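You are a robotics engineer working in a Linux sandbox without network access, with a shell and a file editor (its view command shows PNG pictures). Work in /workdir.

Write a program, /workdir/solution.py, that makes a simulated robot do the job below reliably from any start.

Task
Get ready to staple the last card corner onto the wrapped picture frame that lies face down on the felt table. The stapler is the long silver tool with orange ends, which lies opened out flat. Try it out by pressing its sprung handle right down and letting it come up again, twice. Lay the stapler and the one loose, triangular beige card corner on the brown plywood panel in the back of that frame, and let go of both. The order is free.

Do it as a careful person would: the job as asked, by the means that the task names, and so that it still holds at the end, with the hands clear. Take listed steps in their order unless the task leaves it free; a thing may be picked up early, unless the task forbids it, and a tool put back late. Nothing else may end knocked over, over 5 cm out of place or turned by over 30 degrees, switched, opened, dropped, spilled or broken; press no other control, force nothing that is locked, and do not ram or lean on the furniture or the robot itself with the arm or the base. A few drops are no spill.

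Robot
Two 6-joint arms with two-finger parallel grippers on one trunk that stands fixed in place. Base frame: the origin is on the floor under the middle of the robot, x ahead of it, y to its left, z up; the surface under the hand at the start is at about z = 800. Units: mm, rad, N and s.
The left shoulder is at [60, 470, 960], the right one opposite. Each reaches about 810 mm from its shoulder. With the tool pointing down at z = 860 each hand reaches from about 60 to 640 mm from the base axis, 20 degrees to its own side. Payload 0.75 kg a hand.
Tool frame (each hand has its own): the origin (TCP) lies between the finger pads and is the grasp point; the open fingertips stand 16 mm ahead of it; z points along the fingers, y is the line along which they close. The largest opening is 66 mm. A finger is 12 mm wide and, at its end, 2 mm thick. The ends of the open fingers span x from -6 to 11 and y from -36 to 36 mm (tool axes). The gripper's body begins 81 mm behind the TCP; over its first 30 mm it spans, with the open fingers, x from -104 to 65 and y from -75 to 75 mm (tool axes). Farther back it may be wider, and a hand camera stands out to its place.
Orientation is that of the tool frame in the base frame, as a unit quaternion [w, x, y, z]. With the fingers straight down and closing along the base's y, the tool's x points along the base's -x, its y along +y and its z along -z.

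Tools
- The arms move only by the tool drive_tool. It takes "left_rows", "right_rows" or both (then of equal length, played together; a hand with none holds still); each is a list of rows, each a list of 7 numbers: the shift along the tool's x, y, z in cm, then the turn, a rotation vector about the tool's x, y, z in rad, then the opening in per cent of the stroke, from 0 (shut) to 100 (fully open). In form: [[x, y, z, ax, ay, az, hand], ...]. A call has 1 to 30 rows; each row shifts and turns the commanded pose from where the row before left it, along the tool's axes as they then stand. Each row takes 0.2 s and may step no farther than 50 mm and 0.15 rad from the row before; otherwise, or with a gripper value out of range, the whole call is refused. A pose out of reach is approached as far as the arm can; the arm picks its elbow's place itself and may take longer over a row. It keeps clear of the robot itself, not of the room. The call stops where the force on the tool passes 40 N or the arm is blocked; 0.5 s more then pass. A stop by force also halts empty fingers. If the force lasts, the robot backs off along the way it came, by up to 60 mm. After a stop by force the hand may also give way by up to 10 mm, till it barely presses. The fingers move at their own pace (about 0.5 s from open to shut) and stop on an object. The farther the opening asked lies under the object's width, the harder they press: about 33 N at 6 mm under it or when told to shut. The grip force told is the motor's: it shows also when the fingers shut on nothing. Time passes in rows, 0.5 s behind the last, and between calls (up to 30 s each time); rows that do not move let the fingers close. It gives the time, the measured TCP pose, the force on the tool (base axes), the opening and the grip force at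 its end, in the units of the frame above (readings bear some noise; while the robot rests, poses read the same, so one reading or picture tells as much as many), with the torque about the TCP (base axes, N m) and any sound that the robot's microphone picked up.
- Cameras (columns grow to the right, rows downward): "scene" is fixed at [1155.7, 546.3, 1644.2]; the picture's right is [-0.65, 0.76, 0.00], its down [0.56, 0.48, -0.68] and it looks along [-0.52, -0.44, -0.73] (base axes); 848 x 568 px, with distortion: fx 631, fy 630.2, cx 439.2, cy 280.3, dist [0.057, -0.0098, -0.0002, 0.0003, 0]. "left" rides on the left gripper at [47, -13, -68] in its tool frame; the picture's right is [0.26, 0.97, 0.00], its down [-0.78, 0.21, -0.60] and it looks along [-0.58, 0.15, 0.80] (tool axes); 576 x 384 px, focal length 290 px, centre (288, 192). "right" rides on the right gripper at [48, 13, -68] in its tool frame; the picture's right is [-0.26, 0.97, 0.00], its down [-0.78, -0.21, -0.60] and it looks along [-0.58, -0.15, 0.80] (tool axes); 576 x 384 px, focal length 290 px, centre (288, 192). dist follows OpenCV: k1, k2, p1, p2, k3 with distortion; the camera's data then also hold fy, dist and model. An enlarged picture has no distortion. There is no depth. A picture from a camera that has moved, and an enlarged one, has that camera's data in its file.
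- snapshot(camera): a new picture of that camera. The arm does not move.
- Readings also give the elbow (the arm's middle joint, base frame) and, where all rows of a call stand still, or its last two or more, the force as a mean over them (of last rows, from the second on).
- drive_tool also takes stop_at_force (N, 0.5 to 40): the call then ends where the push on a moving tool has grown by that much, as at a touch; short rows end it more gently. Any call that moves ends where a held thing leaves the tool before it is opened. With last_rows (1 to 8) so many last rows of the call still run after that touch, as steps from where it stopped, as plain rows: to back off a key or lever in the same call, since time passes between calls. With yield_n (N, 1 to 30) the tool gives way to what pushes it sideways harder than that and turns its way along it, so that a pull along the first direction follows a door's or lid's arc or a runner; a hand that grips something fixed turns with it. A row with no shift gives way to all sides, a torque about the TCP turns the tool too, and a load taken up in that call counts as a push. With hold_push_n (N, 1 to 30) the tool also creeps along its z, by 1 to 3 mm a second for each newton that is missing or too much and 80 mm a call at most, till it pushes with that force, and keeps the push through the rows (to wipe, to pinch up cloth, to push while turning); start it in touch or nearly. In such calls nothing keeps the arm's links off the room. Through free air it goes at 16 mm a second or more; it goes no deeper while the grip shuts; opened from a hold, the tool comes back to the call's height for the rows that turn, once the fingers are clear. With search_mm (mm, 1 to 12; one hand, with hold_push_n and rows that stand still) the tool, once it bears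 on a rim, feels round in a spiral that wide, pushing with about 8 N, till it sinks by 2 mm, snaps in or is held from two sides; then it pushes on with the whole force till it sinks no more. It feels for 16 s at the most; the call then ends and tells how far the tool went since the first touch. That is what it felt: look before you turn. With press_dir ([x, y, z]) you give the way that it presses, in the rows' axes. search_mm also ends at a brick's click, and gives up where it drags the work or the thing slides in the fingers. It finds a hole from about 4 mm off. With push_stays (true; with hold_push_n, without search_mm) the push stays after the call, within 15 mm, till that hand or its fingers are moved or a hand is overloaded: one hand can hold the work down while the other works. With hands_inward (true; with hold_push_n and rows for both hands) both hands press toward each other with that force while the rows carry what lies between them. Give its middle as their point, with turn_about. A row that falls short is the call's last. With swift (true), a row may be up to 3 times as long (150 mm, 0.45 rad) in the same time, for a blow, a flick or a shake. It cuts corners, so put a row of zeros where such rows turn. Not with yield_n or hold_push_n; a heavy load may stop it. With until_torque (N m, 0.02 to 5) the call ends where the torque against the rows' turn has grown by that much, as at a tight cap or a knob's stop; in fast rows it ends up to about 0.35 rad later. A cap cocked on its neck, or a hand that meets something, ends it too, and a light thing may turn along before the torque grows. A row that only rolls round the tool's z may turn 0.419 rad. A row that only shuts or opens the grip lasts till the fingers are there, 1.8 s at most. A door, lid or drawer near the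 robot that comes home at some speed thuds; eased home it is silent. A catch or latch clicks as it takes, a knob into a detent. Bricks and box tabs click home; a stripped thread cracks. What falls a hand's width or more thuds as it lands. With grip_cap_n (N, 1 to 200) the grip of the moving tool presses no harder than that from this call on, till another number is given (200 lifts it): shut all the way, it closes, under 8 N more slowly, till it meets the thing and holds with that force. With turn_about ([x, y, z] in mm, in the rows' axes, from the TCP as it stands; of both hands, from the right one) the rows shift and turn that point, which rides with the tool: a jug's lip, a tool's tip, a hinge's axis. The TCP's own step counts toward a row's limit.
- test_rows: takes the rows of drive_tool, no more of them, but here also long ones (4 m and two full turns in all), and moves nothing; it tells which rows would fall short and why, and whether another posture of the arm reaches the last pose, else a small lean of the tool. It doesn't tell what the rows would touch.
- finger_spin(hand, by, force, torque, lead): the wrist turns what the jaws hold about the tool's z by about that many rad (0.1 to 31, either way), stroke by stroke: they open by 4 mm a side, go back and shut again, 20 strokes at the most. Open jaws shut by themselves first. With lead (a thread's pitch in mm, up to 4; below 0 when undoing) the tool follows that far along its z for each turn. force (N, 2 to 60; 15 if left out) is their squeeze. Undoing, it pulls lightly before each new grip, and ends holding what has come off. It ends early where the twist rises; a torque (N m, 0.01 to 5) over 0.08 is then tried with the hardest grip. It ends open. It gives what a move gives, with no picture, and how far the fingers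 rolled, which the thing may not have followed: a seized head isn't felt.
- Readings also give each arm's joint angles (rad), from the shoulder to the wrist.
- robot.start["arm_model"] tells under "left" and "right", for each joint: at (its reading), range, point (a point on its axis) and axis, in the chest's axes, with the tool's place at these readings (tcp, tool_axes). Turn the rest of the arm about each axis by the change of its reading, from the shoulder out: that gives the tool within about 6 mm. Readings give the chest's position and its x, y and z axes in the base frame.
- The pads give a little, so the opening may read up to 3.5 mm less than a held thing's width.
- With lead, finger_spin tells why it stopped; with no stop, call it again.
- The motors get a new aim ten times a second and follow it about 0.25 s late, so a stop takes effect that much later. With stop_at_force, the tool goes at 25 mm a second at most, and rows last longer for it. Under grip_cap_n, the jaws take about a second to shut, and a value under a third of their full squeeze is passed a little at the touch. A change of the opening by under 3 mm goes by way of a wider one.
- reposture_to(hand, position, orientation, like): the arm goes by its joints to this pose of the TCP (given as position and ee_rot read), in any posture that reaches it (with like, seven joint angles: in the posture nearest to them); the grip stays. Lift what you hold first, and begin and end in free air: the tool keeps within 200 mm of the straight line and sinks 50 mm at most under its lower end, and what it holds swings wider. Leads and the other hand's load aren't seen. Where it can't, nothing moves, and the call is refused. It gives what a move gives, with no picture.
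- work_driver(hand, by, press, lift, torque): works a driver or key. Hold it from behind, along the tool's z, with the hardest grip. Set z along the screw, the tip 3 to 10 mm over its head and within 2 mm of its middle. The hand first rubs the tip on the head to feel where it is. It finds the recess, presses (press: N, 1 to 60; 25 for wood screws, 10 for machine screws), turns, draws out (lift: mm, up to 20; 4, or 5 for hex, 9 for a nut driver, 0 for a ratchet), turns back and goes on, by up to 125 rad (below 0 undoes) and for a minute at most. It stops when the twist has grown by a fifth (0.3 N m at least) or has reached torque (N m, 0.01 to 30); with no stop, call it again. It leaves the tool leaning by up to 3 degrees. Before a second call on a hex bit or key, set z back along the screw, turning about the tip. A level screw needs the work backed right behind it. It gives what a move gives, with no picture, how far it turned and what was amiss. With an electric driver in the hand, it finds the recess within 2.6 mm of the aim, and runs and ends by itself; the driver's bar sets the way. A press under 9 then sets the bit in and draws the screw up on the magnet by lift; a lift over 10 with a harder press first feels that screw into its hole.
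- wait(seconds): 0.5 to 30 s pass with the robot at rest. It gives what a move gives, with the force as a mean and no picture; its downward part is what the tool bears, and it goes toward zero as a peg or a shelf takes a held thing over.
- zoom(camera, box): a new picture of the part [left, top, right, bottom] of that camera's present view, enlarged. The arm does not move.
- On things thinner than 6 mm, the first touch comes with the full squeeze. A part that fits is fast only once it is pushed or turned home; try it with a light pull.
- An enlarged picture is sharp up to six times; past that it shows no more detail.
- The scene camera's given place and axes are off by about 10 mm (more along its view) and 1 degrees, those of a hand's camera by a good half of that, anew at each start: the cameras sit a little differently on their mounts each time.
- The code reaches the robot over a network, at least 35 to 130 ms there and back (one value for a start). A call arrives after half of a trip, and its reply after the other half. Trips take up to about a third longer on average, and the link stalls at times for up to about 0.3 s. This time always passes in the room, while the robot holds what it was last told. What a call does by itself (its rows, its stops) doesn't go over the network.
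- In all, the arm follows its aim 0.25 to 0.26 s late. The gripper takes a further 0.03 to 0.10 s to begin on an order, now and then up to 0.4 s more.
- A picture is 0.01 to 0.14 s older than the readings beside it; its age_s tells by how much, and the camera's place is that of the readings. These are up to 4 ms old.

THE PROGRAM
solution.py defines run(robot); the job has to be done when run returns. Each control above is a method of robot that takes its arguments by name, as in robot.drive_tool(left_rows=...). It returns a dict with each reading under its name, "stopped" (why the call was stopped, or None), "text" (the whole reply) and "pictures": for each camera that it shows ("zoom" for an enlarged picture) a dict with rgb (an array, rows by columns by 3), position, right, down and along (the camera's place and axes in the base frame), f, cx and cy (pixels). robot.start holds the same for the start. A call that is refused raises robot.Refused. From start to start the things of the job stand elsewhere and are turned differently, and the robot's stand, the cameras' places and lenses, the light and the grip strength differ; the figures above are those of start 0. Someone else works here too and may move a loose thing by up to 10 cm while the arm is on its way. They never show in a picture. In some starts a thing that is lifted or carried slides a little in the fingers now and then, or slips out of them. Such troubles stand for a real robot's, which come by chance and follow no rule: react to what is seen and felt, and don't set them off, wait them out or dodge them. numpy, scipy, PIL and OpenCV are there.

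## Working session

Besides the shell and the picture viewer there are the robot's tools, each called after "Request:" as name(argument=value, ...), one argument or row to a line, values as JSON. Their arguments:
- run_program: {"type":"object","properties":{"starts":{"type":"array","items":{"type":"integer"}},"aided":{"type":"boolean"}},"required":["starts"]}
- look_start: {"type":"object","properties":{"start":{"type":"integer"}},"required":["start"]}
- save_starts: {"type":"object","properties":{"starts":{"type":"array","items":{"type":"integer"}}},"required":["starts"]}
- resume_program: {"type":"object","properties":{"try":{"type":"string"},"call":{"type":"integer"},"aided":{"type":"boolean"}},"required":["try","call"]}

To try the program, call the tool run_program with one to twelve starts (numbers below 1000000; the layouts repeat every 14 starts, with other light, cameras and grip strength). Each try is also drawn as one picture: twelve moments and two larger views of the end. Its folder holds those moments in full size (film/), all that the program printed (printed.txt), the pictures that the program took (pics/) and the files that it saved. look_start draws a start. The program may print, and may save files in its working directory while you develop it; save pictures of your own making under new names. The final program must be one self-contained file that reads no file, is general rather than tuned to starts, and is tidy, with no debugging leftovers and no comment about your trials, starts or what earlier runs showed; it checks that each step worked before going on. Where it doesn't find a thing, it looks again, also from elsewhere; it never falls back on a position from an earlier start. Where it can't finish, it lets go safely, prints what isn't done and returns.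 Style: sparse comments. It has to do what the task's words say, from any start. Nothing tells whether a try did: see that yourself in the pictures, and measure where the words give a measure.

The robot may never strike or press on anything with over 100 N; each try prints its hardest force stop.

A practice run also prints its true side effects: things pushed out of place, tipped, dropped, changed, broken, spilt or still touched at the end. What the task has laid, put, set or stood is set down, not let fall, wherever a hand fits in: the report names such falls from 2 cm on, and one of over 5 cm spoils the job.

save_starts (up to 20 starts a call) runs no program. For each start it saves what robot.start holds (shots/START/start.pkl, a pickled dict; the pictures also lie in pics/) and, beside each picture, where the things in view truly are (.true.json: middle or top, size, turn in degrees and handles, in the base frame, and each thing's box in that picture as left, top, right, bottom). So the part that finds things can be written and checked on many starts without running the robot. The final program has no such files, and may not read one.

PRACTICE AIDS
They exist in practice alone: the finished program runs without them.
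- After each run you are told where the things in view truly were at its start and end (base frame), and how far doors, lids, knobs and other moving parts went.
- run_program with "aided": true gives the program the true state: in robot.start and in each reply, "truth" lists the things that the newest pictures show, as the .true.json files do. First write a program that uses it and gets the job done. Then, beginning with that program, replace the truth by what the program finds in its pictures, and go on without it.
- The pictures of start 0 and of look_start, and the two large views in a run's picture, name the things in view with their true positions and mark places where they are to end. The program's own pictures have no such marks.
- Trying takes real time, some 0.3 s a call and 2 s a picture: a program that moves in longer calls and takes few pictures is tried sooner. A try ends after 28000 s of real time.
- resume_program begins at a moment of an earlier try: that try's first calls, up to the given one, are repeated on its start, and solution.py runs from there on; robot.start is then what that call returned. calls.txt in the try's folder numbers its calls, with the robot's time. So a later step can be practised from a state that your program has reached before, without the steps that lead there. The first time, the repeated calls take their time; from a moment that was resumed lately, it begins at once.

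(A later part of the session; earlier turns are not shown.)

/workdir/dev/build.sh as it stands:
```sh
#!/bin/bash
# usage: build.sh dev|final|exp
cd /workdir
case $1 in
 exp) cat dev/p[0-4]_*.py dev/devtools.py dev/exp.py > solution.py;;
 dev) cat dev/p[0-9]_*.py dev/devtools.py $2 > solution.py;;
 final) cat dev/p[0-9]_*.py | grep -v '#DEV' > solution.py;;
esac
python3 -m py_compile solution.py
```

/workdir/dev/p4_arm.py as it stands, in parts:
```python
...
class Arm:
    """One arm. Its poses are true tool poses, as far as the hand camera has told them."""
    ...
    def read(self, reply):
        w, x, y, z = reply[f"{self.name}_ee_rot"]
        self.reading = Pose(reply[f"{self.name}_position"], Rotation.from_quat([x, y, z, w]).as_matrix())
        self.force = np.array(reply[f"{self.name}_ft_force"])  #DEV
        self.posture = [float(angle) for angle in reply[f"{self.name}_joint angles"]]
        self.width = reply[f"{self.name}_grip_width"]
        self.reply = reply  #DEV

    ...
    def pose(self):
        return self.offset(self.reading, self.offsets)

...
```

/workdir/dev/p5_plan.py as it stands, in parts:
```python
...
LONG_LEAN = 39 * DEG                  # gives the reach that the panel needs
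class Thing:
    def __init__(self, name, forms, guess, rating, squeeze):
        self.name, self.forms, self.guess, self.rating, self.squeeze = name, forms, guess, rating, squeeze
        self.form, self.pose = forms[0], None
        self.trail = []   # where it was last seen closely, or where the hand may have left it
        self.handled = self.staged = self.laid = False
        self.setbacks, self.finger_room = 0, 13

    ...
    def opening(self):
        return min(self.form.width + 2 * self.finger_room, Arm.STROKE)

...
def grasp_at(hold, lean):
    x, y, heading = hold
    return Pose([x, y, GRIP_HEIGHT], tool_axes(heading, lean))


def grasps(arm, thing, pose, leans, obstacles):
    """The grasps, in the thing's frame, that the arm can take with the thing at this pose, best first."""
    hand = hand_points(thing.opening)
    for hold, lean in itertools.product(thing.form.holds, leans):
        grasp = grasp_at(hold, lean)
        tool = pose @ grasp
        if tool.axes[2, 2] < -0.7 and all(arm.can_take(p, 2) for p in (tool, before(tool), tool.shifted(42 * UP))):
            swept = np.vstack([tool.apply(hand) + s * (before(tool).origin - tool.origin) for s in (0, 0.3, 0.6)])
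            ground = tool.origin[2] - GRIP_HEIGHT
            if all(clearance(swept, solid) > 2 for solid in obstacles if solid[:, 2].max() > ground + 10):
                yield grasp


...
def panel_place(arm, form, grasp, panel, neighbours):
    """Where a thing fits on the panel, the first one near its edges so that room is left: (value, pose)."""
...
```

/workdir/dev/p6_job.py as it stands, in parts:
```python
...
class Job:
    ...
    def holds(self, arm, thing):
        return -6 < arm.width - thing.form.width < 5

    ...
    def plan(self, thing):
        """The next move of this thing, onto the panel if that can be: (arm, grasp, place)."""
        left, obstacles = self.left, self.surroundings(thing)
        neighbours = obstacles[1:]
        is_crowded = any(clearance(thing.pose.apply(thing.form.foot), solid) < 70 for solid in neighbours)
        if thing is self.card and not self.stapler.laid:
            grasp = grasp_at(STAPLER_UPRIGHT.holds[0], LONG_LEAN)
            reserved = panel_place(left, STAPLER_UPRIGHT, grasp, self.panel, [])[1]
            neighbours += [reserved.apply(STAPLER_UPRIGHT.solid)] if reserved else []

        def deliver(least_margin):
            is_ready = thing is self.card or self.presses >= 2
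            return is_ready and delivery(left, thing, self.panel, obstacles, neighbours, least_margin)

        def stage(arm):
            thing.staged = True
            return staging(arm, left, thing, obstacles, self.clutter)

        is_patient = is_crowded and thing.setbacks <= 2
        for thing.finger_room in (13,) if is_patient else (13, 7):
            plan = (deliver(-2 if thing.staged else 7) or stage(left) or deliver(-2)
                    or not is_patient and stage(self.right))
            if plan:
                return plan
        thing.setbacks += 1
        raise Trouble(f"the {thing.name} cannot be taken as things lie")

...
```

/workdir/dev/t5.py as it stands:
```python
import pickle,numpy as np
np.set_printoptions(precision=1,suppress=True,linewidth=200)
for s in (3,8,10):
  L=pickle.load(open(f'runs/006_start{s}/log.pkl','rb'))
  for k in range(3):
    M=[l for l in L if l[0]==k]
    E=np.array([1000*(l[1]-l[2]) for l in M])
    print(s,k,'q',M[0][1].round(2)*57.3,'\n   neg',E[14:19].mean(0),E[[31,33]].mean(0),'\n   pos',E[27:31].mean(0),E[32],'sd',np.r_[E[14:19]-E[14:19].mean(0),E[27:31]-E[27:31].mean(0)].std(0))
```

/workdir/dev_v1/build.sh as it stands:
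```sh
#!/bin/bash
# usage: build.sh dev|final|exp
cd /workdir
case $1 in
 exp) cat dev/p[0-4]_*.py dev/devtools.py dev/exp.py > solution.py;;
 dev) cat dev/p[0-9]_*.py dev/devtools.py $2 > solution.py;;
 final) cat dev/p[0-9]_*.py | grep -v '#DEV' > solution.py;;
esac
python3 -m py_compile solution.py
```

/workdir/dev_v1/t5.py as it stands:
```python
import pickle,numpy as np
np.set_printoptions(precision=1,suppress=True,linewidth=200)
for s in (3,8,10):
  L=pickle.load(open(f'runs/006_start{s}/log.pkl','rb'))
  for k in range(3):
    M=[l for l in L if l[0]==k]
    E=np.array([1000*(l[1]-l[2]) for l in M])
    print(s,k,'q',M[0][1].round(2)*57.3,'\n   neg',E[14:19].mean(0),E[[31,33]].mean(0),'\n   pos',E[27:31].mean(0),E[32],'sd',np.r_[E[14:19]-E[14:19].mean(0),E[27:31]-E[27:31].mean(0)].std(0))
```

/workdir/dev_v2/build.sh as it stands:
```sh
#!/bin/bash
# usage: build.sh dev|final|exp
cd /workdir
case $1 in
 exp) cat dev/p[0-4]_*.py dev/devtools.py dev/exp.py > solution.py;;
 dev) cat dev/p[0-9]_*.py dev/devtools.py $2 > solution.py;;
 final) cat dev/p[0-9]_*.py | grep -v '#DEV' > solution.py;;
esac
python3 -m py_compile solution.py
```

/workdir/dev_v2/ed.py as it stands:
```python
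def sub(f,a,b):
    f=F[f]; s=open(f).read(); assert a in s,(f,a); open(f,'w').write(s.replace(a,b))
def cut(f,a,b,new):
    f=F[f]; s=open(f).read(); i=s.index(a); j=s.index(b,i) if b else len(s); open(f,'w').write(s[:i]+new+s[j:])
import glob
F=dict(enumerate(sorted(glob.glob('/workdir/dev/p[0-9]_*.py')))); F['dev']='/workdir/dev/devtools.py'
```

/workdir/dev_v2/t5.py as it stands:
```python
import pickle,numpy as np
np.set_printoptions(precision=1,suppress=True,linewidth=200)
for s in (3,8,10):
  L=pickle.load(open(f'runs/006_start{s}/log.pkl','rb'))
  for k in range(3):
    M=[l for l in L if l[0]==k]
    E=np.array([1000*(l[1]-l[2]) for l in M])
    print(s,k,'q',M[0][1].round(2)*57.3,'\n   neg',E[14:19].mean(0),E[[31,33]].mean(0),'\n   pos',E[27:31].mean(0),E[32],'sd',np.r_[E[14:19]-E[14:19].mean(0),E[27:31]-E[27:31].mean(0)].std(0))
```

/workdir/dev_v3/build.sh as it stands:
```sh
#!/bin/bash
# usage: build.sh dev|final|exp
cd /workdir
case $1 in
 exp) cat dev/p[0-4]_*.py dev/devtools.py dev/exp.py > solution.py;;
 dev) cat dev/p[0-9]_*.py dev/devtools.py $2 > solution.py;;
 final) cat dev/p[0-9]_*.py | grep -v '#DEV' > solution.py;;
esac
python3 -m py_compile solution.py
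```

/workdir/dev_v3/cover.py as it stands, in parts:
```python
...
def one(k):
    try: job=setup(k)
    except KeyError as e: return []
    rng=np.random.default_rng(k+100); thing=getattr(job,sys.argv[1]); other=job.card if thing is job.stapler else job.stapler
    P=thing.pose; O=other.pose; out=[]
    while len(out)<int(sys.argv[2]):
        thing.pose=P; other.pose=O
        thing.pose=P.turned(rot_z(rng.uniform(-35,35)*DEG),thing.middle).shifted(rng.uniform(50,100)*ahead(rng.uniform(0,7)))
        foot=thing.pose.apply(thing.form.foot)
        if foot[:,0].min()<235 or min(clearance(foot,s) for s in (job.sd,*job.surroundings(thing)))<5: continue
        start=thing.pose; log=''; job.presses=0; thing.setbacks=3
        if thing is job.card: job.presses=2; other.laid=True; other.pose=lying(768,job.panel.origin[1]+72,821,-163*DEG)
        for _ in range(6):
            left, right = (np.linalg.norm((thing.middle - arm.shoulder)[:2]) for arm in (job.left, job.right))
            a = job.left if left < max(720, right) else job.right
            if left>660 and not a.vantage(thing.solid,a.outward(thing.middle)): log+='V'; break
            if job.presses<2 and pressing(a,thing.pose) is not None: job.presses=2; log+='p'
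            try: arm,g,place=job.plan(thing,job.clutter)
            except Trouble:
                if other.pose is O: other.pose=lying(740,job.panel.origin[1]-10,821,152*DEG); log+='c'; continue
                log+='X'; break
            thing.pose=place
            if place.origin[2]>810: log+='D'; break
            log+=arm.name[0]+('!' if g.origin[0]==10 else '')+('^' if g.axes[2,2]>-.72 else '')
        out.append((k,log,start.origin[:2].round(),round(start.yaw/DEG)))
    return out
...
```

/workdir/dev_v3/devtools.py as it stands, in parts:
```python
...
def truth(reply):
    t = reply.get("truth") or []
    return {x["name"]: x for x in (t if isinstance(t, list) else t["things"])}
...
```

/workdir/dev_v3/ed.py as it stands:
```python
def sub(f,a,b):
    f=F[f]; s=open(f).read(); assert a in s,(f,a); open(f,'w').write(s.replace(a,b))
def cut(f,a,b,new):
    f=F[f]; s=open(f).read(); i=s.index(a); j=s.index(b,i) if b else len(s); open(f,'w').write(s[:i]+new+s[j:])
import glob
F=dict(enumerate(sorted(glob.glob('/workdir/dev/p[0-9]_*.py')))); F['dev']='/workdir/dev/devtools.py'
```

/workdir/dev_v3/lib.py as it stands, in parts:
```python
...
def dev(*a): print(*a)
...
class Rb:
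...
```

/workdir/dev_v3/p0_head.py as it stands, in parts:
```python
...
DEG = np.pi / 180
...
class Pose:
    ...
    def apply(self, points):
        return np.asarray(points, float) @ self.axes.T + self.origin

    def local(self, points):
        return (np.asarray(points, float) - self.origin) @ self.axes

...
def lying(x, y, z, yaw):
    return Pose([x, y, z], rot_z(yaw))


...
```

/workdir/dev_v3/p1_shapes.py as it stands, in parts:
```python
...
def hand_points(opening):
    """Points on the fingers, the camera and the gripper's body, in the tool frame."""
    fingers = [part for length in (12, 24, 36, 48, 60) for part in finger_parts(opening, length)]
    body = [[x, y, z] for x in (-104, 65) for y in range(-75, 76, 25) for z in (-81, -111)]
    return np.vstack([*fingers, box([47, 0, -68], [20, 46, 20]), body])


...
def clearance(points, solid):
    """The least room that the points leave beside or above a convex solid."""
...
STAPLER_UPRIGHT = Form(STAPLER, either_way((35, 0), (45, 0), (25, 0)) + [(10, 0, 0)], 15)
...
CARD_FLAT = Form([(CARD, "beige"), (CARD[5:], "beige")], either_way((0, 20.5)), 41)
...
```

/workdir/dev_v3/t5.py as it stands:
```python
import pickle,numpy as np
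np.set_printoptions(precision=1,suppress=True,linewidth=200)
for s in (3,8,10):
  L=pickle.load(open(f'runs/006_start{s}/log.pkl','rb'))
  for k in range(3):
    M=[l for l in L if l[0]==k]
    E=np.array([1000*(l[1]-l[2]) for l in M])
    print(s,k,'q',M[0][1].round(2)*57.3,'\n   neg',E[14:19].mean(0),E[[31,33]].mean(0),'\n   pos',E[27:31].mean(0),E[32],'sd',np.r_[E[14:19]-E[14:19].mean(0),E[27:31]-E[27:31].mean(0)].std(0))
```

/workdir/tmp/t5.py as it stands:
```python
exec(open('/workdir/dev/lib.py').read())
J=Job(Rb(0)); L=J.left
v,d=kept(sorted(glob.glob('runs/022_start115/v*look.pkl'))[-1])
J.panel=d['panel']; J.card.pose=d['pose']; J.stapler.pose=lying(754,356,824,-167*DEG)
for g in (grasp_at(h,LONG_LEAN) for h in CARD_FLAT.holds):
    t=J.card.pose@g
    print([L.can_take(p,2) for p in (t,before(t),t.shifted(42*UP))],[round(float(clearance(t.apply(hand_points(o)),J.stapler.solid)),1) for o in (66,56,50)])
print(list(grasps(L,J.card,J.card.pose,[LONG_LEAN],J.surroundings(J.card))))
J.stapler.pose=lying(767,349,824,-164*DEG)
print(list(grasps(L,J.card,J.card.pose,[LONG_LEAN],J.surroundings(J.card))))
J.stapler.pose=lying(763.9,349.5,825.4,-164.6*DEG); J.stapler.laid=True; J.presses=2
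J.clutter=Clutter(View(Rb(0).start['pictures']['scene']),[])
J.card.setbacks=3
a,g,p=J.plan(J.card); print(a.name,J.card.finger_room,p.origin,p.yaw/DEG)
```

```bash
cd /workdir && sed -i '/^a,g,p=/d' tmp/t5.py && cat >> tmp/t5.py <<'E'
t=J.card.pose@grasp_at(CARD_FLAT.holds[0],LONG_LEAN)
for o in (66,55):
    H=hand_points(o); c=clearance(t.apply(H)[:,None],J.stapler.solid); i=np.argsort(c)[:4]; print(o,c[i],H[i].tolist())
print(J.card.pose.origin, panel_place(L,CARD_FLAT,grasp_at(CARD_FLAT.holds[0],LONG_LEAN),J.panel,[J.stapler.solid])[0])
E
python3 tmp/t5.py | tail -3
```

```text
66 [-4.1  3.4  6.   9. ] [[15.708000000000002, 50.2, -20.0], [18.144, 55.3, -32.0], [13.272, 45.1, -8.0], [15.708000000000002, 36.6, -20.0]]
55 [ 0.9  3.4 10.1 11.2] [[15.708000000000002, 44.7, -20.0], [18.144, 49.8, -32.0], [13.272, 39.6, -8.0], [20.580000000000002, 54.9, -44.0]]
[696.2 283.9 823.3] 19.793447956971253
```

```bash
cd /workdir && cat > tmp/e.py <<'E'
exec(open('/workdir/dev/ed.py').read())
sub(5,"self.handled = self.staged = self.laid = False\n        self.setbacks, self.finger_room = 0, 13","self.handled = self.staged = self.hemmed_in = self.laid = False\n        self.setbacks = 0")
sub(5,"min(self.form.width + 2 * self.finger_room, Arm.STROKE)","min(self.form.width + (14 if self.hemmed_in else 26), Arm.STROKE)")
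sub(5,"    hand = hand_points(thing.opening)\n","    hand, least_room = hand_points(thing.opening), -4 if thing.hemmed_in else 2\n")
sub(5,"clearance(swept, solid) > 2 for","clearance(swept, solid) > least_room for")
sub(6,"for thing.finger_room in (13,) if is_patient else (13, 7):","for thing.hemmed_in in (False,) if is_patient else (False, True):")
E
python3 tmp/e.py; echo 'a,g,p=J.plan(J.card); print(a.name,J.card.hemmed_in,p.origin,p.yaw/DEG)' >> tmp/t5.py; python3 tmp/t5.py | tail -1
sed -i 's/job.plan(thing,job.clutter)/job.plan(thing)/; s/thing.setbacks=3/thing.setbacks=3; thing.staged=False/' dev/cover.py; cd dev; time timeout 280 python3 cover.py stapler 10; time timeout 280 python3 cover.py card 10
```

```text
left True [742. 273. 826.] 151.7914082252304
Counter({'pD': 63, 'plD': 51, 'lpD': 12, 'prD': 8, 'rpD': 3, 'l^pD': 3})
[]
Counter({'lD': 68, 'D': 65, 'rD': 7})
[]
real	3m18.090s
user	5m56.374s
sys	0m14.429s

real	1m16.952s
user	2m24.790s
sys	0m6.833s
```

```bash
cd /workdir && dev/build.sh dev && python3 -c "import ast;ast.parse(open('solution.py').read())" && grep -c 'def run' solution.py
```

```text
1
```

Request:
run_program(
  starts=[120,121,122,123,124,125,126,127,128,129,130,131],
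)

```text
start 120: the program ran to its end; ended at 275 s after 132 calls; force stops 0; side effects: none; picture: runs/024_start120/film.png
truly, at the start (base frame, mm): stapler handle middle [436.0, 73.0, 822.0], turned to -0.0 degrees (shut 0.0, open 8.0); stapler middle [445.0, 90.0, 805.0], turned -117.0 degrees; frame back top [860.0, 285.0, 821.0], turned -73.0 degrees; card corner middle [353.0, -35.0, 813.0], turned -120.0 degrees; stapler base middle [487.0, 176.0, 802.0], turned to 0.0 degrees (shut 170.0, open 0.0); screwdriver shaft middle [578.0, 190.0, 811.0], turned 3.0 degrees; screwdriver middle [579.0, 136.0, 812.0], turned 3.0 degrees; cardboard strip middle [549.0, -165.0, 801.0], turned -90.0 degrees
truly, at the end (base frame, mm): stapler handle middle [712.0, 331.0, 843.0], turned to -0.0 degrees (shut 0.0, open 8.0); stapler middle [730.0, 337.0, 826.0], turned -163.0 degrees; frame back top [860.0, 285.0, 821.0], turned -73.0 degrees; card corner middle [740.0, 270.0, 835.0], turned 18.0 degrees; hanging cord middle [522.0, -367.0, 802.0]; wood screw middle [596.0, -448.0, 806.0], turned 25.0 degrees; wood screw middle [602.0, -427.0, 806.0], turned -50.0 degrees; screw tin middle [608.0, -442.0, 807.0], turned -90.0 degrees; picture hanger middle [591.0, -357.0, 807.0], turned -15.0 degrees; wood screw middle [613.0, -430.0, 806.0], turned 102.0 degrees; wood screw middle [620.0, -460.0, 806.0], turned -179.0 degrees; picture hanger middle [580.0, -299.0, 807.0], turned 30.0 degrees; screwdriver shaft middle [578.0, 190.0, 811.0], turned 3.0 degrees; cardboard strip middle [549.0, -165.0, 801.0], turned -90.0 degrees
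truly, parts that move: stapler handle turns from 0 (shut) to 8 (open) degrees: -0 at the start, -0 to 8 on the way, -0 at the end; stapler base turns from 170 (shut) to 0 (open) degrees: 0 at the start, 0 to 0.3 on the way, -0 at the end
Looking again, since the stapler is not where it was.

start 121: the program ran to its end; ended at 161 s after 81 calls; force stops 0; side effects: none; picture: runs/024_start121/film.png
truly, at the start (base frame, mm): stapler handle middle [454.0, 118.0, 822.0], turned to -0.0 degrees (shut 0.0, open 8.0); stapler middle [445.0, 102.0, 805.0], turned 61.0 degrees; frame back top [860.0, 285.0, 821.0], turned -73.0 degrees; card corner middle [320.0, 47.0, 813.0], turned 45.0 degrees; stapler base middle [398.0, 19.0, 802.0], turned to 0.0 degrees (shut 170.0, open 0.0); cardboard strip middle [549.0, -165.0, 801.0], turned -90.0 degrees; screwdriver middle [579.0, 136.0, 812.0], turned 3.0 degrees; screwdriver shaft middle [578.0, 190.0, 811.0], turned 3.0 degrees; picture hanger middle [580.0, -299.0, 807.0], turned 30.0 degrees; cardboard strip middle [720.0, -93.0, 801.0], turned -90.0 degrees; hanging cord middle [522.0, -367.0, 802.0]; picture hanger middle [591.0, -357.0, 807.0], turned -15.0 degrees
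truly, at the end (base frame, mm): stapler handle middle [721.0, 329.0, 843.0], turned to -0.0 degrees (shut 0.0, open 8.0); stapler middle [739.0, 334.0, 826.0], turned -163.0 degrees; frame back top [860.0, 285.0, 821.0], turned -73.0 degrees; card corner middle [736.0, 263.0, 835.0], turned 17.0 degrees; hanging cord middle [522.0, -367.0, 802.0]; wood screw middle [596.0, -448.0, 806.0], turned 25.0 degrees; wood screw middle [602.0, -427.0, 806.0], turned -50.0 degrees; screw tin middle [608.0, -442.0, 807.0], turned -90.0 degrees; picture hanger middle [591.0, -357.0, 807.0], turned -15.0 degrees; wood screw middle [613.0, -430.0, 806.0], turned 102.0 degrees; picture hanger middle [580.0, -299.0, 807.0], turned 30.0 degrees; screwdriver shaft middle [578.0, 190.0, 811.0], turned 3.0 degrees; cardboard strip middle [549.0, -165.0, 801.0], turned -90.0 degrees
truly, parts that move: stapler handle turns from 0 (shut) to 8 (open) degrees: -0 at the start, -0 to 8 on the way, -0 at the end; stapler base turns from 170 (shut) to 0 (open) degrees: 0 at the start, 0 to 0.3 on the way, -0 at the end

start 122: the program ran to its end; ended at 274 s after 127 calls; force stops 0; side effects: none; picture: runs/024_start122/film.png
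truly, at the start (base frame, mm): stapler handle middle [493.0, -6.0, 822.0], turned to -0.0 degrees (shut 0.0, open 8.0); stapler middle [484.0, 11.0, 805.0], turned -63.0 degrees; frame back top [860.0, 285.0, 821.0], turned -73.0 degrees; card corner middle [337.0, 63.0, 813.0], turned 115.0 degrees; stapler base middle [442.0, 96.0, 802.0], turned to 0.0 degrees (shut 170.0, open 0.0); screwdriver shaft middle [578.0, 190.0, 811.0], turned 3.0 degrees; screwdriver middle [579.0, 136.0, 812.0], turned 3.0 degrees; cardboard strip middle [549.0, -165.0, 801.0], turned -90.0 degrees; picture hanger middle [580.0, -299.0, 807.0], turned 30.0 degrees
truly, at the end (base frame, mm): stapler handle middle [717.0, 331.0, 843.0], turned to -0.0 degrees (shut 0.0, open 8.0); stapler middle [734.0, 336.0, 826.0], turned -163.0 degrees; frame back top [860.0, 285.0, 821.0], turned -73.0 degrees; card corner middle [746.0, 262.0, 835.0], turned 17.0 degrees; hanging cord middle [522.0, -367.0, 802.0]; wood screw middle [602.0, -427.0, 806.0], turned -50.0 degrees; screw tin middle [608.0, -442.0, 807.0], turned -90.0 degrees; picture hanger middle [591.0, -357.0, 807.0], turned -15.0 degrees; wood screw middle [613.0, -430.0, 806.0], turned 102.0 degrees; screwdriver shaft middle [578.0, 190.0, 811.0], turned 3.0 degrees; cardboard strip middle [549.0, -165.0, 801.0], turned -90.0 degrees
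truly, parts that move: stapler handle turns from 0 (shut) to 8 (open) degrees: -0 at the start, -0 to 8 on the way, -0 at the end; stapler base turns from 170 (shut) to 0 (open) degrees: 0 at the start, 0 to 0.3 on the way, -0 at the end
Looking again, since the left arm's move was broken off (stopped in row 10 (left hand): the held thing left the tool; the commanded pose is now the measured one).

start 123: the program ran to its end; ended at 157 s after 80 calls; force stops 0; side effects: none; picture: runs/024_start123/film.png
truly, at the start (base frame, mm): stapler handle middle [421.0, 235.0, 822.0], turned to -0.0 degrees (shut 0.0, open 8.0); stapler middle [409.0, 221.0, 805.0], turned 49.0 degrees; frame back top [860.0, 285.0, 821.0], turned -73.0 degrees; card corner middle [372.0, -12.0, 813.0], turned -53.0 degrees; stapler base middle [346.0, 150.0, 802.0], turned to 0.0 degrees (shut 170.0, open 0.0); cardboard strip middle [549.0, -165.0, 801.0], turned -90.0 degrees; screwdriver shaft middle [578.0, 191.0, 811.0], turned 3.0 degrees; screwdriver middle [579.0, 136.0, 812.0], turned 3.0 degrees; picture hanger middle [580.0, -299.0, 807.0], turned 30.0 degrees; hanging cord middle [522.0, -367.0, 802.0]; cardboard strip middle [720.0, -93.0, 801.0], turned -90.0 degrees; picture hanger middle [591.0, -357.0, 807.0], turned -15.0 degrees
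truly, at the end (base frame, mm): stapler handle middle [715.0, 336.0, 843.0], turned to -0.0 degrees (shut 0.0, open 8.0); stapler middle [733.0, 341.0, 826.0], turned -163.0 degrees; frame back top [860.0, 285.0, 821.0], turned -73.0 degrees; card corner middle [743.0, 270.0, 835.0], turned 15.0 degrees; hanging cord middle [522.0, -367.0, 802.0]; wood screw middle [596.0, -448.0, 806.0], turned 25.0 degrees; wood screw middle [602.0, -427.0, 806.0], turned -50.0 degrees; screw tin middle [608.0, -442.0, 807.0], turned -90.0 degrees; wood screw middle [613.0, -430.0, 806.0], turned 102.0 degrees; picture hanger middle [591.0, -357.0, 807.0], turned -15.0 degrees; picture hanger middle [580.0, -299.0, 807.0], turned 30.0 degrees; screwdriver shaft middle [578.0, 191.0, 811.0], turned 3.0 degrees; cardboard strip middle [549.0, -165.0, 801.0], turned -90.0 degrees
truly, parts that move: stapler handle turns from 0 (shut) to 8 (open) degrees: -0 at the start, -0 to 8 on the way, -0 at the end; stapler base turns from 170 (shut) to 0 (open) degrees: 0 at the start, 0 to 0.7 on the way, -0 at the end

start 124: the program ran to its end; ended at 219 s after 106 calls; force stops 0; side effects: none; picture: runs/024_start124/film.png
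truly, at the start (base frame, mm): stapler handle middle [366.0, 104.0, 822.0], turned to -0.0 degrees (shut 0.0, open 8.0); stapler middle [376.0, 120.0, 805.0], turned -120.0 degrees; frame back top [860.0, 285.0, 821.0], turned -73.0 degrees; card corner middle [337.0, -12.0, 813.0], turned 166.0 degrees; cardboard strip middle [549.0, -165.0, 801.0], turned -90.0 degrees; stapler base middle [423.0, 203.0, 802.0], turned to 0.0 degrees (shut 170.0, open 0.0); screwdriver middle [579.0, 136.0, 812.0], turned 3.0 degrees; screwdriver shaft middle [578.0, 191.0, 811.0], turned 3.0 degrees; hanging cord middle [522.0, -367.0, 802.0]; cardboard strip middle [720.0, -93.0, 801.0], turned -90.0 degrees
truly, at the end (base frame, mm): stapler handle middle [713.0, 337.0, 843.0], turned to -0.0 degrees (shut 0.0, open 8.0); stapler middle [731.0, 343.0, 826.0], turned -163.0 degrees; frame back top [860.0, 285.0, 821.0], turned -73.0 degrees; card corner middle [734.0, 274.0, 835.0], turned 14.0 degrees; hanging cord middle [522.0, -367.0, 802.0]; wood screw middle [596.0, -448.0, 806.0], turned 25.0 degrees; wood screw middle [602.0, -427.0, 806.0], turned -50.0 degrees; screw tin middle [608.0, -442.0, 807.0], turned -90.0 degrees; wood screw middle [613.0, -430.0, 806.0], turned 102.0 degrees; picture hanger middle [591.0, -357.0, 807.0], turned -15.0 degrees; picture hanger middle [580.0, -299.0, 807.0], turned 30.0 degrees; screwdriver shaft middle [578.0, 191.0, 811.0], turned 3.0 degrees; cardboard strip middle [549.0, -165.0, 801.0], turned -90.0 degrees
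truly, parts that move: stapler handle turns from 0 (shut) to 8 (open) degrees: -0 at the start, -0 to 8 on the way, -0 at the end; stapler base turns from 170 (shut) to 0 (open) degrees: 0 at the start, 0 to 0.7 on the way, -0 at the end
Looking again, since the stapler is not where it was.

start 125: the program ran to its end; ended at 156 s after 82 calls; force stops 0; side effects: none; picture: runs/024_start125/film.png
truly, at the start (base frame, mm): stapler handle middle [347.0, 115.0, 822.0], turned to -0.0 degrees (shut 0.0, open 8.0); stapler middle [365.0, 114.0, 805.0], turned 176.0 degrees; frame back top [860.0, 285.0, 821.0], turned -73.0 degrees; card corner middle [402.0, 40.0, 813.0], turned 53.0 degrees; stapler base middle [460.0, 107.0, 802.0], turned to 0.0 degrees (shut 170.0, open 0.0); cardboard strip middle [549.0, -165.0, 801.0], turned -90.0 degrees; screwdriver shaft middle [578.0, 190.0, 811.0], turned 3.0 degrees; screwdriver middle [579.0, 136.0, 812.0], turned 3.0 degrees; picture hanger middle [580.0, -299.0, 807.0], turned 30.0 degrees; hanging cord middle [522.0, -367.0, 802.0]; picture hanger middle [591.0, -357.0, 807.0], turned -15.0 degrees; cardboard strip middle [720.0, -93.0, 801.0], turned -90.0 degrees
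truly, at the end (base frame, mm): stapler handle middle [709.0, 333.0, 843.0], turned to -0.0 degrees (shut 0.0, open 8.0); stapler middle [727.0, 338.0, 826.0], turned -163.0 degrees; frame back top [860.0, 285.0, 821.0], turned -73.0 degrees; card corner middle [737.0, 268.0, 835.0], turned 16.0 degrees; hanging cord middle [522.0, -367.0, 802.0]; wood screw middle [596.0, -448.0, 806.0], turned 25.0 degrees; wood screw middle [602.0, -427.0, 806.0], turned -50.0 degrees; screw tin middle [608.0, -442.0, 807.0], turned -90.0 degrees; picture hanger middle [591.0, -357.0, 807.0], turned -15.0 degrees; wood screw middle [613.0, -430.0, 806.0], turned 102.0 degrees; picture hanger middle [580.0, -299.0, 807.0], turned 30.0 degrees; screwdriver shaft middle [578.0, 190.0, 811.0], turned 3.0 degrees; cardboard strip middle [549.0, -165.0, 801.0], turned -90.0 degrees
truly, parts that move: stapler handle turns from 0 (shut) to 8 (open) degrees: -0 at the start, -0 to 8 on the way, -0 at the end; stapler base turns from 170 (shut) to 0 (open) degrees: 0 at the start, 0 to 0.6 on the way, -0 at the end

start 126: the program ran to its end; ended at 235 s after 117 calls; force stops 0; side effects: none; picture: runs/024_start126/film.png
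truly, at the start (base frame, mm): stapler handle middle [402.0, -29.0, 822.0], turned to -0.0 degrees (shut 0.0, open 8.0); stapler middle [420.0, -23.0, 805.0], turned -163.0 degrees; frame back top [860.0, 285.0, 821.0], turned -73.0 degrees; card corner middle [358.0, 145.0, 813.0], turned 39.0 degrees; stapler base middle [511.0, 4.0, 802.0], turned to 0.0 degrees (shut 170.0, open 0.0); cardboard strip middle [549.0, -165.0, 801.0], turned -90.0 degrees; screwdriver middle [579.0, 136.0, 812.0], turned 3.0 degrees; screwdriver shaft middle [578.0, 190.0, 811.0], turned 3.0 degrees; picture hanger middle [580.0, -299.0, 807.0], turned 30.0 degrees; hanging cord middle [522.0, -367.0, 802.0]; cardboard strip middle [720.0, -93.0, 801.0], turned -90.0 degrees
truly, at the end (base frame, mm): stapler handle middle [712.0, 333.0, 843.0], turned to -0.0 degrees (shut 0.0, open 8.0); stapler middle [730.0, 338.0, 826.0], turned -163.0 degrees; frame back top [860.0, 285.0, 821.0], turned -73.0 degrees; card corner middle [732.0, 273.0, 835.0], turned 17.0 degrees; hanging cord middle [522.0, -367.0, 802.0]; wood screw middle [596.0, -448.0, 806.0], turned 25.0 degrees; wood screw middle [602.0, -427.0, 806.0], turned -50.0 degrees; screw tin middle [608.0, -442.0, 807.0], turned -90.0 degrees; picture hanger middle [591.0, -357.0, 807.0], turned -15.0 degrees; wood screw middle [613.0, -430.0, 806.0], turned 102.0 degrees; picture hanger middle [580.0, -299.0, 807.0], turned 30.0 degrees; screwdriver shaft middle [578.0, 190.0, 811.0], turned 3.0 degrees; cardboard strip middle [549.0, -165.0, 801.0], turned -90.0 degrees
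truly, parts that move: stapler handle turns from 0 (shut) to 8 (open) degrees: -0 at the start, -0 to 8 on the way, -0 at the end; stapler base turns from 170 (shut) to 0 (open) degrees: 0 at the start, 0 to 0.6 on the way, -0 at the end
Looking again, since the left arm's move was broken off (stopped in row 12 (left hand): the held thing left the tool; the commanded pose is now the measured one).

start 127: the program ran to its end; ended at 218 s after 109 calls; force stops 0; side effects: none; picture: runs/024_start127/film.png
truly, at the start (base frame, mm): stapler handle middle [374.0, 139.0, 822.0], turned to -0.0 degrees (shut 0.0, open 8.0); stapler middle [391.0, 148.0, 805.0], turned -154.0 degrees; frame back top [860.0, 285.0, 821.0], turned -73.0 degrees; card corner middle [327.0, -37.0, 813.0], turned 121.0 degrees; stapler base middle [477.0, 190.0, 802.0], turned to 0.0 degrees (shut 170.0, open 0.0); screwdriver shaft middle [578.0, 191.0, 811.0], turned 3.0 degrees; cardboard strip middle [549.0, -165.0, 801.0], turned -90.0 degrees; screwdriver middle [579.0, 136.0, 812.0], turned 3.0 degrees; picture hanger middle [580.0, -299.0, 807.0], turned 30.0 degrees; hanging cord middle [522.0, -367.0, 802.0]; cardboard strip middle [720.0, -93.0, 801.0], turned -90.0 degrees; picture hanger middle [591.0, -357.0, 807.0], turned -15.0 degrees
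truly, at the end (base frame, mm): stapler handle middle [713.0, 333.0, 843.0], turned to -0.0 degrees (shut 0.0, open 8.0); stapler middle [731.0, 339.0, 826.0], turned -163.0 degrees; frame back top [860.0, 285.0, 821.0], turned -73.0 degrees; card corner middle [739.0, 272.0, 835.0], turned 17.0 degrees; hanging cord middle [522.0, -367.0, 802.0]; wood screw middle [596.0, -448.0, 806.0], turned 25.0 degrees; wood screw middle [602.0, -427.0, 806.0], turned -50.0 degrees; screw tin middle [608.0, -442.0, 807.0], turned -90.0 degrees; picture hanger middle [591.0, -357.0, 807.0], turned -15.0 degrees; wood screw middle [613.0, -430.0, 806.0], turned 102.0 degrees; wood screw middle [620.0, -460.0, 806.0], turned -179.0 degrees; picture hanger middle [580.0, -299.0, 807.0], turned 30.0 degrees; screwdriver shaft middle [578.0, 191.0, 811.0], turned 3.0 degrees; cardboard strip middle [549.0, -165.0, 801.0], turned -90.0 degrees
truly, parts that move: stapler handle turns from 0 (shut) to 8 (open) degrees: -0 at the start, -0 to 8 on the way, -0 at the end; stapler base turns from 170 (shut) to 0 (open) degrees: 0 at the start, 0 to 0.2 on the way, -0 at the end
Looking again, since the stapler is not where it was.

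start 128: the program ran to its end; ended at 255 s after 124 calls; force stops 0; side effects: none; picture: runs/024_start128/film.png
truly, at the start (base frame, mm): stapler handle middle [446.0, 52.0, 822.0], turned to -0.0 degrees (shut 0.0, open 8.0); stapler middle [447.0, 71.0, 805.0], turned -93.0 degrees; frame back top [860.0, 285.0, 821.0], turned -73.0 degrees; card corner middle [380.0, 96.0, 813.0], turned 172.0 degrees; stapler base middle [452.0, 166.0, 802.0], turned to 0.0 degrees (shut 170.0, open 0.0); screwdriver shaft middle [578.0, 191.0, 811.0], turned 3.0 degrees; screwdriver middle [579.0, 136.0, 812.0], turned 3.0 degrees; cardboard strip middle [549.0, -165.0, 801.0], turned -90.0 degrees; cardboard strip middle [720.0, -93.0, 801.0], turned -90.0 degrees; hanging cord middle [522.0, -367.0, 802.0]
truly, at the end (base frame, mm): stapler handle middle [715.0, 330.0, 843.0], turned to -0.0 degrees (shut 0.0, open 8.0); stapler middle [733.0, 334.0, 826.0], turned -168.0 degrees; frame back top [860.0, 285.0, 821.0], turned -73.0 degrees; card corner middle [735.0, 274.0, 835.0], turned 16.0 degrees; hanging cord middle [522.0, -367.0, 802.0]; wood screw middle [596.0, -448.0, 806.0], turned 25.0 degrees; wood screw middle [602.0, -427.0, 806.0], turned -50.0 degrees; screw tin middle [608.0, -442.0, 807.0], turned -90.0 degrees; picture hanger middle [591.0, -357.0, 807.0], turned -15.0 degrees; wood screw middle [613.0, -430.0, 806.0], turned 102.0 degrees; picture hanger middle [580.0, -299.0, 807.0], turned 30.0 degrees; screwdriver shaft middle [578.0, 191.0, 811.0], turned 3.0 degrees; cardboard strip middle [549.0, -165.0, 801.0], turned -90.0 degrees
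truly, parts that move: stapler handle turns from 0 (shut) to 8 (open) degrees: -0 at the start, -0 to 8 on the way, -0 at the end; stapler base turns from 170 (shut) to 0 (open) degrees: 0 at the start, 0 to 0.3 on the way, -0 at the end

start 129: the program ran to its end; ended at 209 s after 106 calls; force stops 0; side effects: none; picture: runs/024_start129/film.png
truly, at the start (base frame, mm): stapler handle middle [408.0, 92.0, 822.0], turned to -0.0 degrees (shut 0.0, open 8.0); stapler middle [422.0, 80.0, 805.0], turned 137.0 degrees; frame back top [860.0, 285.0, 821.0], turned -73.0 degrees; card corner middle [312.0, 29.0, 813.0], turned 170.0 degrees; stapler base middle [491.0, 14.0, 802.0], turned to 0.0 degrees (shut 170.0, open 0.0); cardboard strip middle [549.0, -165.0, 801.0], turned -90.0 degrees; screwdriver shaft middle [578.0, 190.0, 811.0], turned 3.0 degrees; screwdriver middle [579.0, 136.0, 812.0], turned 3.0 degrees; picture hanger middle [580.0, -299.0, 807.0], turned 30.0 degrees; hanging cord middle [522.0, -367.0, 802.0]; cardboard strip middle [720.0, -93.0, 801.0], turned -90.0 degrees
truly, at the end (base frame, mm): stapler handle middle [715.0, 331.0, 843.0], turned to -0.0 degrees (shut 0.0, open 8.0); stapler middle [733.0, 336.0, 826.0], turned -163.0 degrees; frame back top [860.0, 285.0, 821.0], turned -73.0 degrees; card corner middle [744.0, 271.0, 835.0], turned 13.0 degrees; hanging cord middle [522.0, -367.0, 802.0]; wood screw middle [596.0, -448.0, 806.0], turned 25.0 degrees; wood screw middle [602.0, -427.0, 806.0], turned -50.0 degrees; screw tin middle [608.0, -442.0, 807.0], turned -90.0 degrees; picture hanger middle [591.0, -357.0, 807.0], turned -15.0 degrees; wood screw middle [613.0, -430.0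, 806.0], turned 102.0 degrees; wood screw middle [620.0, -460.0, 806.0], turned -179.0 degrees; screwdriver shaft middle [578.0, 190.0, 811.0], turned 3.0 degrees; cardboard strip middle [549.0, -165.0, 801.0], turned -90.0 degrees
truly, parts that move: stapler handle turns from 0 (shut) to 8 (open) degrees: -0 at the start, -0 to 8 on the way, -0 at the end; stapler base turns from 170 (shut) to 0 (open) degrees: 0 at the start, 0 to 0.2 on the way, -0 at the end
Looking again, since the stapler is not where it was.

start 130: the program ran to its end; ended at 205 s after 100 calls; force stops 0; side effects: none; picture: runs/024_start130/film.png
truly, at the start (base frame, mm): stapler handle middle [401.0, -45.0, 822.0], turned to -0.0 degrees (shut 0.0, open 8.0); stapler middle [419.0, -41.0, 805.0], turned -168.0 degrees; frame back top [860.0, 285.0, 821.0], turned -73.0 degrees; card corner middle [267.0, -26.0, 813.0], turned -177.0 degrees; stapler base middle [512.0, -22.0, 802.0], turned to 0.0 degrees (shut 170.0, open 0.0); cardboard strip middle [549.0, -165.0, 801.0], turned -90.0 degrees; screwdriver shaft middle [578.0, 191.0, 811.0], turned 3.0 degrees; screwdriver middle [579.0, 136.0, 812.0], turned 3.0 degrees; picture hanger middle [580.0, -299.0, 807.0], turned 30.0 degrees; hanging cord middle [522.0, -367.0, 802.0]; cardboard strip middle [720.0, -93.0, 801.0], turned -90.0 degrees
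truly, at the end (base frame, mm): stapler handle middle [712.0, 337.0, 843.0], turned to -0.0 degrees (shut 0.0, open 8.0); stapler middle [729.0, 342.0, 826.0], turned -163.0 degrees; frame back top [860.0, 285.0, 821.0], turned -73.0 degrees; card corner middle [743.0, 269.0, 835.0], turned 16.0 degrees; hanging cord middle [522.0, -367.0, 802.0]; wood screw middle [602.0, -427.0, 806.0], turned -50.0 degrees; screw tin middle [608.0, -442.0, 807.0], turned -90.0 degrees; picture hanger middle [591.0, -357.0, 807.0], turned -15.0 degrees; wood screw middle [613.0, -430.0, 806.0], turned 102.0 degrees; picture hanger middle [580.0, -299.0, 807.0], turned 30.0 degrees; screwdriver shaft middle [578.0, 191.0, 811.0], turned 3.0 degrees; cardboard strip middle [549.0, -165.0, 801.0], turned -90.0 degrees
truly, parts that move: stapler handle turns from 0 (shut) to 8 (open) degrees: -0 at the start, -0 to 8 on the way, -0 at the end; stapler base turns from 170 (shut) to 0 (open) degrees: 0 at the start, 0 to 0.3 on the way, -0 at the end

start 131: the program ran to its end; ended at 318 s after 152 calls; force stops 0; side effects: none; picture: runs/024_start131/film.png
truly, at the start (base frame, mm): stapler handle middle [382.0, 24.0, 822.0], turned to -0.0 degrees (shut 0.0, open 8.0); stapler middle [382.0, 43.0, 805.0], turned -92.0 degrees; frame back top [860.0, 335.0, 821.0], turned -73.0 degrees; card corner middle [297.0, 186.0, 813.0], turned -44.0 degrees; stapler base middle [386.0, 138.0, 802.0], turned to 0.0 degrees (shut 170.0, open 0.0); cardboard strip middle [549.0, -115.0, 801.0], turned -90.0 degrees; screwdriver shaft middle [578.0, 240.0, 811.0], turned 3.0 degrees; screwdriver middle [579.0, 186.0, 812.0], turned 3.0 degrees; picture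 hanger middle [580.0, -249.0, 807.0], turned 30.0 degrees; hanging cord middle [522.0, -317.0, 802.0]; cardboard strip middle [720.0, -43.0, 801.0], turned -90.0 degrees; picture hanger middle [591.0, -307.0, 807.0], turned -15.0 degrees
truly, at the end (base frame, mm): stapler handle middle [717.0, 386.0, 843.0], turned to -0.0 degrees (shut 0.0, open 8.0); stapler middle [735.0, 391.0, 826.0], turned -165.0 degrees; frame back top [860.0, 335.0, 821.0], turned -73.0 degrees; card corner middle [754.0, 299.0, 835.0], turned 14.0 degrees; hanging cord middle [522.0, -317.0, 802.0]; wood screw middle [596.0, -398.0, 806.0], turned 25.0 degrees; wood screw middle [602.0, -377.0, 806.0], turned -50.0 degrees; screw tin middle [608.0, -392.0, 807.0], turned -90.0 degrees; wood screw middle [613.0, -380.0, 806.0], turned 102.0 degrees; picture hanger middle [591.0, -307.0, 807.0], turned -15.0 degrees; screwdriver shaft middle [578.0, 240.0, 811.0], turned 3.0 degrees; picture hanger middle [580.0, -249.0, 807.0], turned 30.0 degrees; screwdriver middle [579.0, 186.0, 812.0], turned 3.0 degrees
truly, parts that move: stapler handle turns from 0 (shut) to 8 (open) degrees: -0 at the start, -0 to 8 on the way, -0 at the end; stapler base turns from 170 (shut) to 0 (open) degrees: 0 at the start, 0 to 0.3 on the way, -0 at the end
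Looking again, since the stapler is not where it was.
Looking again, since the left arm's move was broken off (stopped in row 10 (left hand): the held thing left the tool; the commanded pose is now the measured one).
Looking again, since the left arm's move was broken off (stopped in row 10 (left hand): the held thing left the tool; the commanded pose is now the measured one).
Looking again, since the left arm's move was broken off (stopped in row 10 (left hand): the held thing left the tool; the commanded pose is now the measured one).
```

```bash
cd /workdir && rm -rf dev_v3 && cp -r dev dev_v3 && grep -h '^stroke' runs/024*/dev.txt | cut -d'[' -f2,4 | tr '\n' ';' | cut -c1-1100; echo; cat > tmp/t7.py <<'E'
exec(open('/workdir/dev/lib.py').read())
J=Job(Rb(0)); L=J.left
gs,gc=(grasp_at(f.holds[0],LONG_LEAN) for f in (STAPLER_UPRIGHT,CARD_FLAT))
for dx,dy in ((0,0),(0,-50),(0,-100),(0,-150),(0,100),(0,200),(-50,0),(-50,-100),(-100,0),(25,0),(50,0),(50,100)):
    P=lying(860+dx,285+dy,821,17*DEG)
    v,s=panel_place(L,STAPLER_UPRIGHT,gs,P,[])
    w,c=panel_place(L,CARD_FLAT,gc,P,[s.apply(STAPLER_UPRIGHT.solid)]) if s else (0,None)
    w0,c0=panel_place(L,CARD_FLAT,gc,P,[])
    print(dx,dy,round(v,1),s and P.local(s.origin)[:2].round(),round(w,1),c and P.local(c.apply(CARD_FLAT.middle))[:2].round(),round(w0,1))
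E
python3 tmp/t7.py
cat > dev/watch.py <<'E'

_drive = Arm.drive
def watched(self, aims, **options):
    try:
        _drive(self, aims, **options)
    finally:
        if self.pose.origin[2] < 852:
            now = truth(self.robot.snapshot(camera="scene")).get("stapler handle", {}).get("now")
            dev("HANDLE", now, round(self.width))
Arm.drive = watched
E
dev/build.sh dev dev/watch.py
```

```text
10.2 10.3] [ -0.7 -4.3 -10.3];10.1 10.2] [ -0.2 -1.8 -10.2];9.3 9.4] [ 1.2 2. -9.4];9.4 9.5] [ 1.7 1.6 -9.5];9.3 9.2] [-4.2 -1.2 -9.2];9.2 9.3] [-5.1 -0.8 -9.3];9.5 9.5] [-0.7 1.7 -9.5];9.5 9.6] [ 0.8 -0.3 -9.6]; 9.9 10. ] [ 1.1 -0.4 -10. ];10.5 10.5] [ 0.6 -1.2 -10.5];10.1 10.2] [ 3.8 -0.6 -10.2];9.7 9.9] [ 1.9 0.8 -9.9];7.8 7.8] [ 2.3 -1.9 -7.8];7.6 8. ] [ 2.1 -3.6 -8. ];9.2 9.2] [ 1. 0.2 -9.2];9.3 9.4] [ 1.2 -1.2 -9.4];7.9 8. ] [ 0.7 1.1 -8. ];8.3 8.3] [-0.2 -1.1 -8.3];11.9 12. ] [ 4.6 -1. -12. ];12. 12.2] [ 5.3 0.9 -12.2];9.4 9.5] [ 1.8 -1.5 -9.5];10. 10.1] [ 1.3 -3.2 -10.1];10.4 10.6] [ -0.2 -1.5 -10.6];10.3 10.6] [ -0.8 0.1 -10.6];

0 0 9.1 [-67.  96.] 18.6 [-126.   16.] 8.9
0 -50 7.5 [-70.  69.] 5.5 [-137.   23.] 8.7
0 -100 -1.2 [-88.  57.] -5.4 [-151.   37.] 8.5
0 -150 -14.9 [-109.   63.] -15.7 [-162.   81.] 1.3
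0 100 9.0 [-67.  93.] 19.8 [-124.   -5.] 8.9
0 200 8.9 [-67.  93.] 20.0 [-122.  -51.] 8.9
-50 0 8.9 [-67.  93.] 20.2 [-125.  -61.] 8.8
-50 -100 8.9 [-139.   21.] 11.6 [-78.  76.] 8.9
-100 0 8.9 [-67.  93.] 20.5 [-123.  -78.] 9.1
25 0 0.9 [-79.  69.] 1.0 [-144.   30.] 8.6
50 0 -16.3 [-94. 102.] -6.0 [-153.   63.] -0.3
50 100 -6.8 [-85.  87.] -3.0 [-146.   41.] 7.0
```

Request:
run_program(
  starts=[64,66],
  aided=true,
)

```text
start 64: the program ran to its end; ended at 220 s after 182 calls; force stops 0; side effects: none; picture: runs/025_start64/film.png
truly, at the start (base frame, mm): stapler handle middle [436.0, 73.0, 822.0], turned to -0.0 degrees (shut 0.0, open 8.0); stapler middle [445.0, 90.0, 805.0], turned -116.0 degrees; frame back top [860.0, 285.0, 821.0], turned -73.0 degrees; card corner middle [353.0, -35.0, 813.0], turned -120.0 degrees; stapler base middle [487.0, 176.0, 802.0], turned to 0.0 degrees (shut 170.0, open 0.0); screwdriver shaft middle [578.0, 191.0, 811.0], turned 3.0 degrees; screwdriver middle [579.0, 136.0, 812.0], turned 3.0 degrees; cardboard strip middle [549.0, -165.0, 801.0], turned -90.0 degrees
truly, at the end (base frame, mm): stapler handle middle [714.0, 336.0, 843.0], turned to -0.0 degrees (shut 0.0, open 8.0); stapler middle [732.0, 341.0, 826.0], turned -164.0 degrees; frame back top [860.0, 285.0, 821.0], turned -73.0 degrees; card corner middle [738.0, 255.0, 835.0], turned -151.0 degrees; hanging cord middle [522.0, -367.0, 802.0]; wood screw middle [596.0, -448.0, 806.0], turned 25.0 degrees; wood screw middle [602.0, -427.0, 806.0], turned -50.0 degrees; screw tin middle [608.0, -442.0, 807.0], turned -90.0 degrees; picture hanger middle [591.0, -357.0, 807.0], turned -15.0 degrees; wood screw middle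 [613.0, -430.0, 806.0], turned 102.0 degrees; picture hanger middle [580.0, -299.0, 807.0], turned 30.0 degrees; screwdriver shaft middle [578.0, 191.0, 811.0], turned 3.0 degrees; cardboard strip middle [549.0, -165.0, 801.0], turned -90.0 degrees
truly, parts that move: stapler handle turns from 0 (shut) to 8 (open) degrees: -0 at the start, -0 to 8 on the way, -0 at the end; stapler base turns from 170 (shut) to 0 (open) degrees: 0 at the start, 0 to 0.2 on the way, -0 at the end

start 66: the program ran to its end; ended at 219 s after 176 calls; force stops 0; side effects: none; picture: runs/025_start66/film.png
truly, at the start (base frame, mm): stapler handle middle [493.0, -6.0, 822.0], turned to -0.0 degrees (shut 0.0, open 8.0); stapler middle [484.0, 11.0, 805.0], turned -63.0 degrees; frame back top [860.0, 285.0, 821.0], turned -73.0 degrees; card corner middle [337.0, 63.0, 813.0], turned 115.0 degrees; stapler base middle [442.0, 97.0, 802.0], turned to 0.0 degrees (shut 170.0, open 0.0); cardboard strip middle [549.0, -165.0, 801.0], turned -90.0 degrees; screwdriver shaft middle [578.0, 191.0, 811.0], turned 3.0 degrees; screwdriver middle [579.0, 136.0, 812.0], turned 3.0 degrees; picture hanger middle [580.0, -299.0, 807.0], turned 30.0 degrees; hanging cord middle [522.0, -367.0, 802.0]; cardboard strip middle [720.0, -93.0, 801.0], turned -90.0 degrees
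truly, at the end (base frame, mm): stapler handle middle [715.0, 339.0, 843.0], turned to -0.0 degrees (shut 0.0, open 8.0); stapler middle [733.0, 344.0, 826.0], turned -163.0 degrees; frame back top [860.0, 285.0, 821.0], turned -73.0 degrees; card corner middle [740.0, 256.0, 835.0], turned -151.0 degrees; hanging cord middle [522.0, -367.0, 802.0]; wood screw middle [596.0, -448.0, 806.0], turned 25.0 degrees; wood screw middle [602.0, -427.0, 806.0], turned -50.0 degrees; screw tin middle [608.0, -442.0, 807.0], turned -90.0 degrees; picture hanger middle [591.0, -357.0, 807.0], turned -15.0 degrees; wood screw middle [613.0, -430.0, 806.0], turned 102.0 degrees; wood screw middle [620.0, -460.0, 806.0], turned -179.0 degrees; picture hanger middle [580.0, -299.0, 807.0], turned 30.0 degrees; screwdriver shaft middle [578.0, 191.0, 811.0], turned 3.0 degrees; cardboard strip middle [549.0, -165.0, 801.0], turned -90.0 degrees
truly, parts that move: stapler handle turns from 0 (shut) to 8 (open) degrees: -0 at the start, -0 to 8 on the way, -0 at the end; stapler base turns from 170 (shut) to 0 (open) degrees: 0 at the start, 0 to 0.4 on the way, -0 at the end
```

```bash
cd /workdir && for d in runs/025*; do grep '^HANDLE' $d/dev.txt | awk '{printf "%s/%s ", $2,$3}' | sed 's/-0.0/0/g'; echo; done
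```

```text
8.0/6 8.0/6 8.0/6 7.8/6 0/6 8.0/6 8.0/6 8.0/6 8.0/6 0/41 0/41 0/16 0/16 0.1/16 1.8/16 3.9/16 0/30 0/41 0/41 0/16 0/16 0.2/16 0.5/16 0/30 0/66 0/66 0/66 0/66 0/66 0/39 0/38 0/39 0/39 0/53 
7.2/6 8.0/6 8.0/6 7.5/6 0/6 0/6 0/6 6.5/6 8.0/6 8.0/6 7.9/6 0/41 0/41 0/15 0/15 3.1/15 3.1/15 0/29 0/41 0/41 0/16 0/16 0/16 0.4/16 1.1/16 0/30 0/66 0/66 0/66 0/39 0/39 0/39 0/39 0/53 
```

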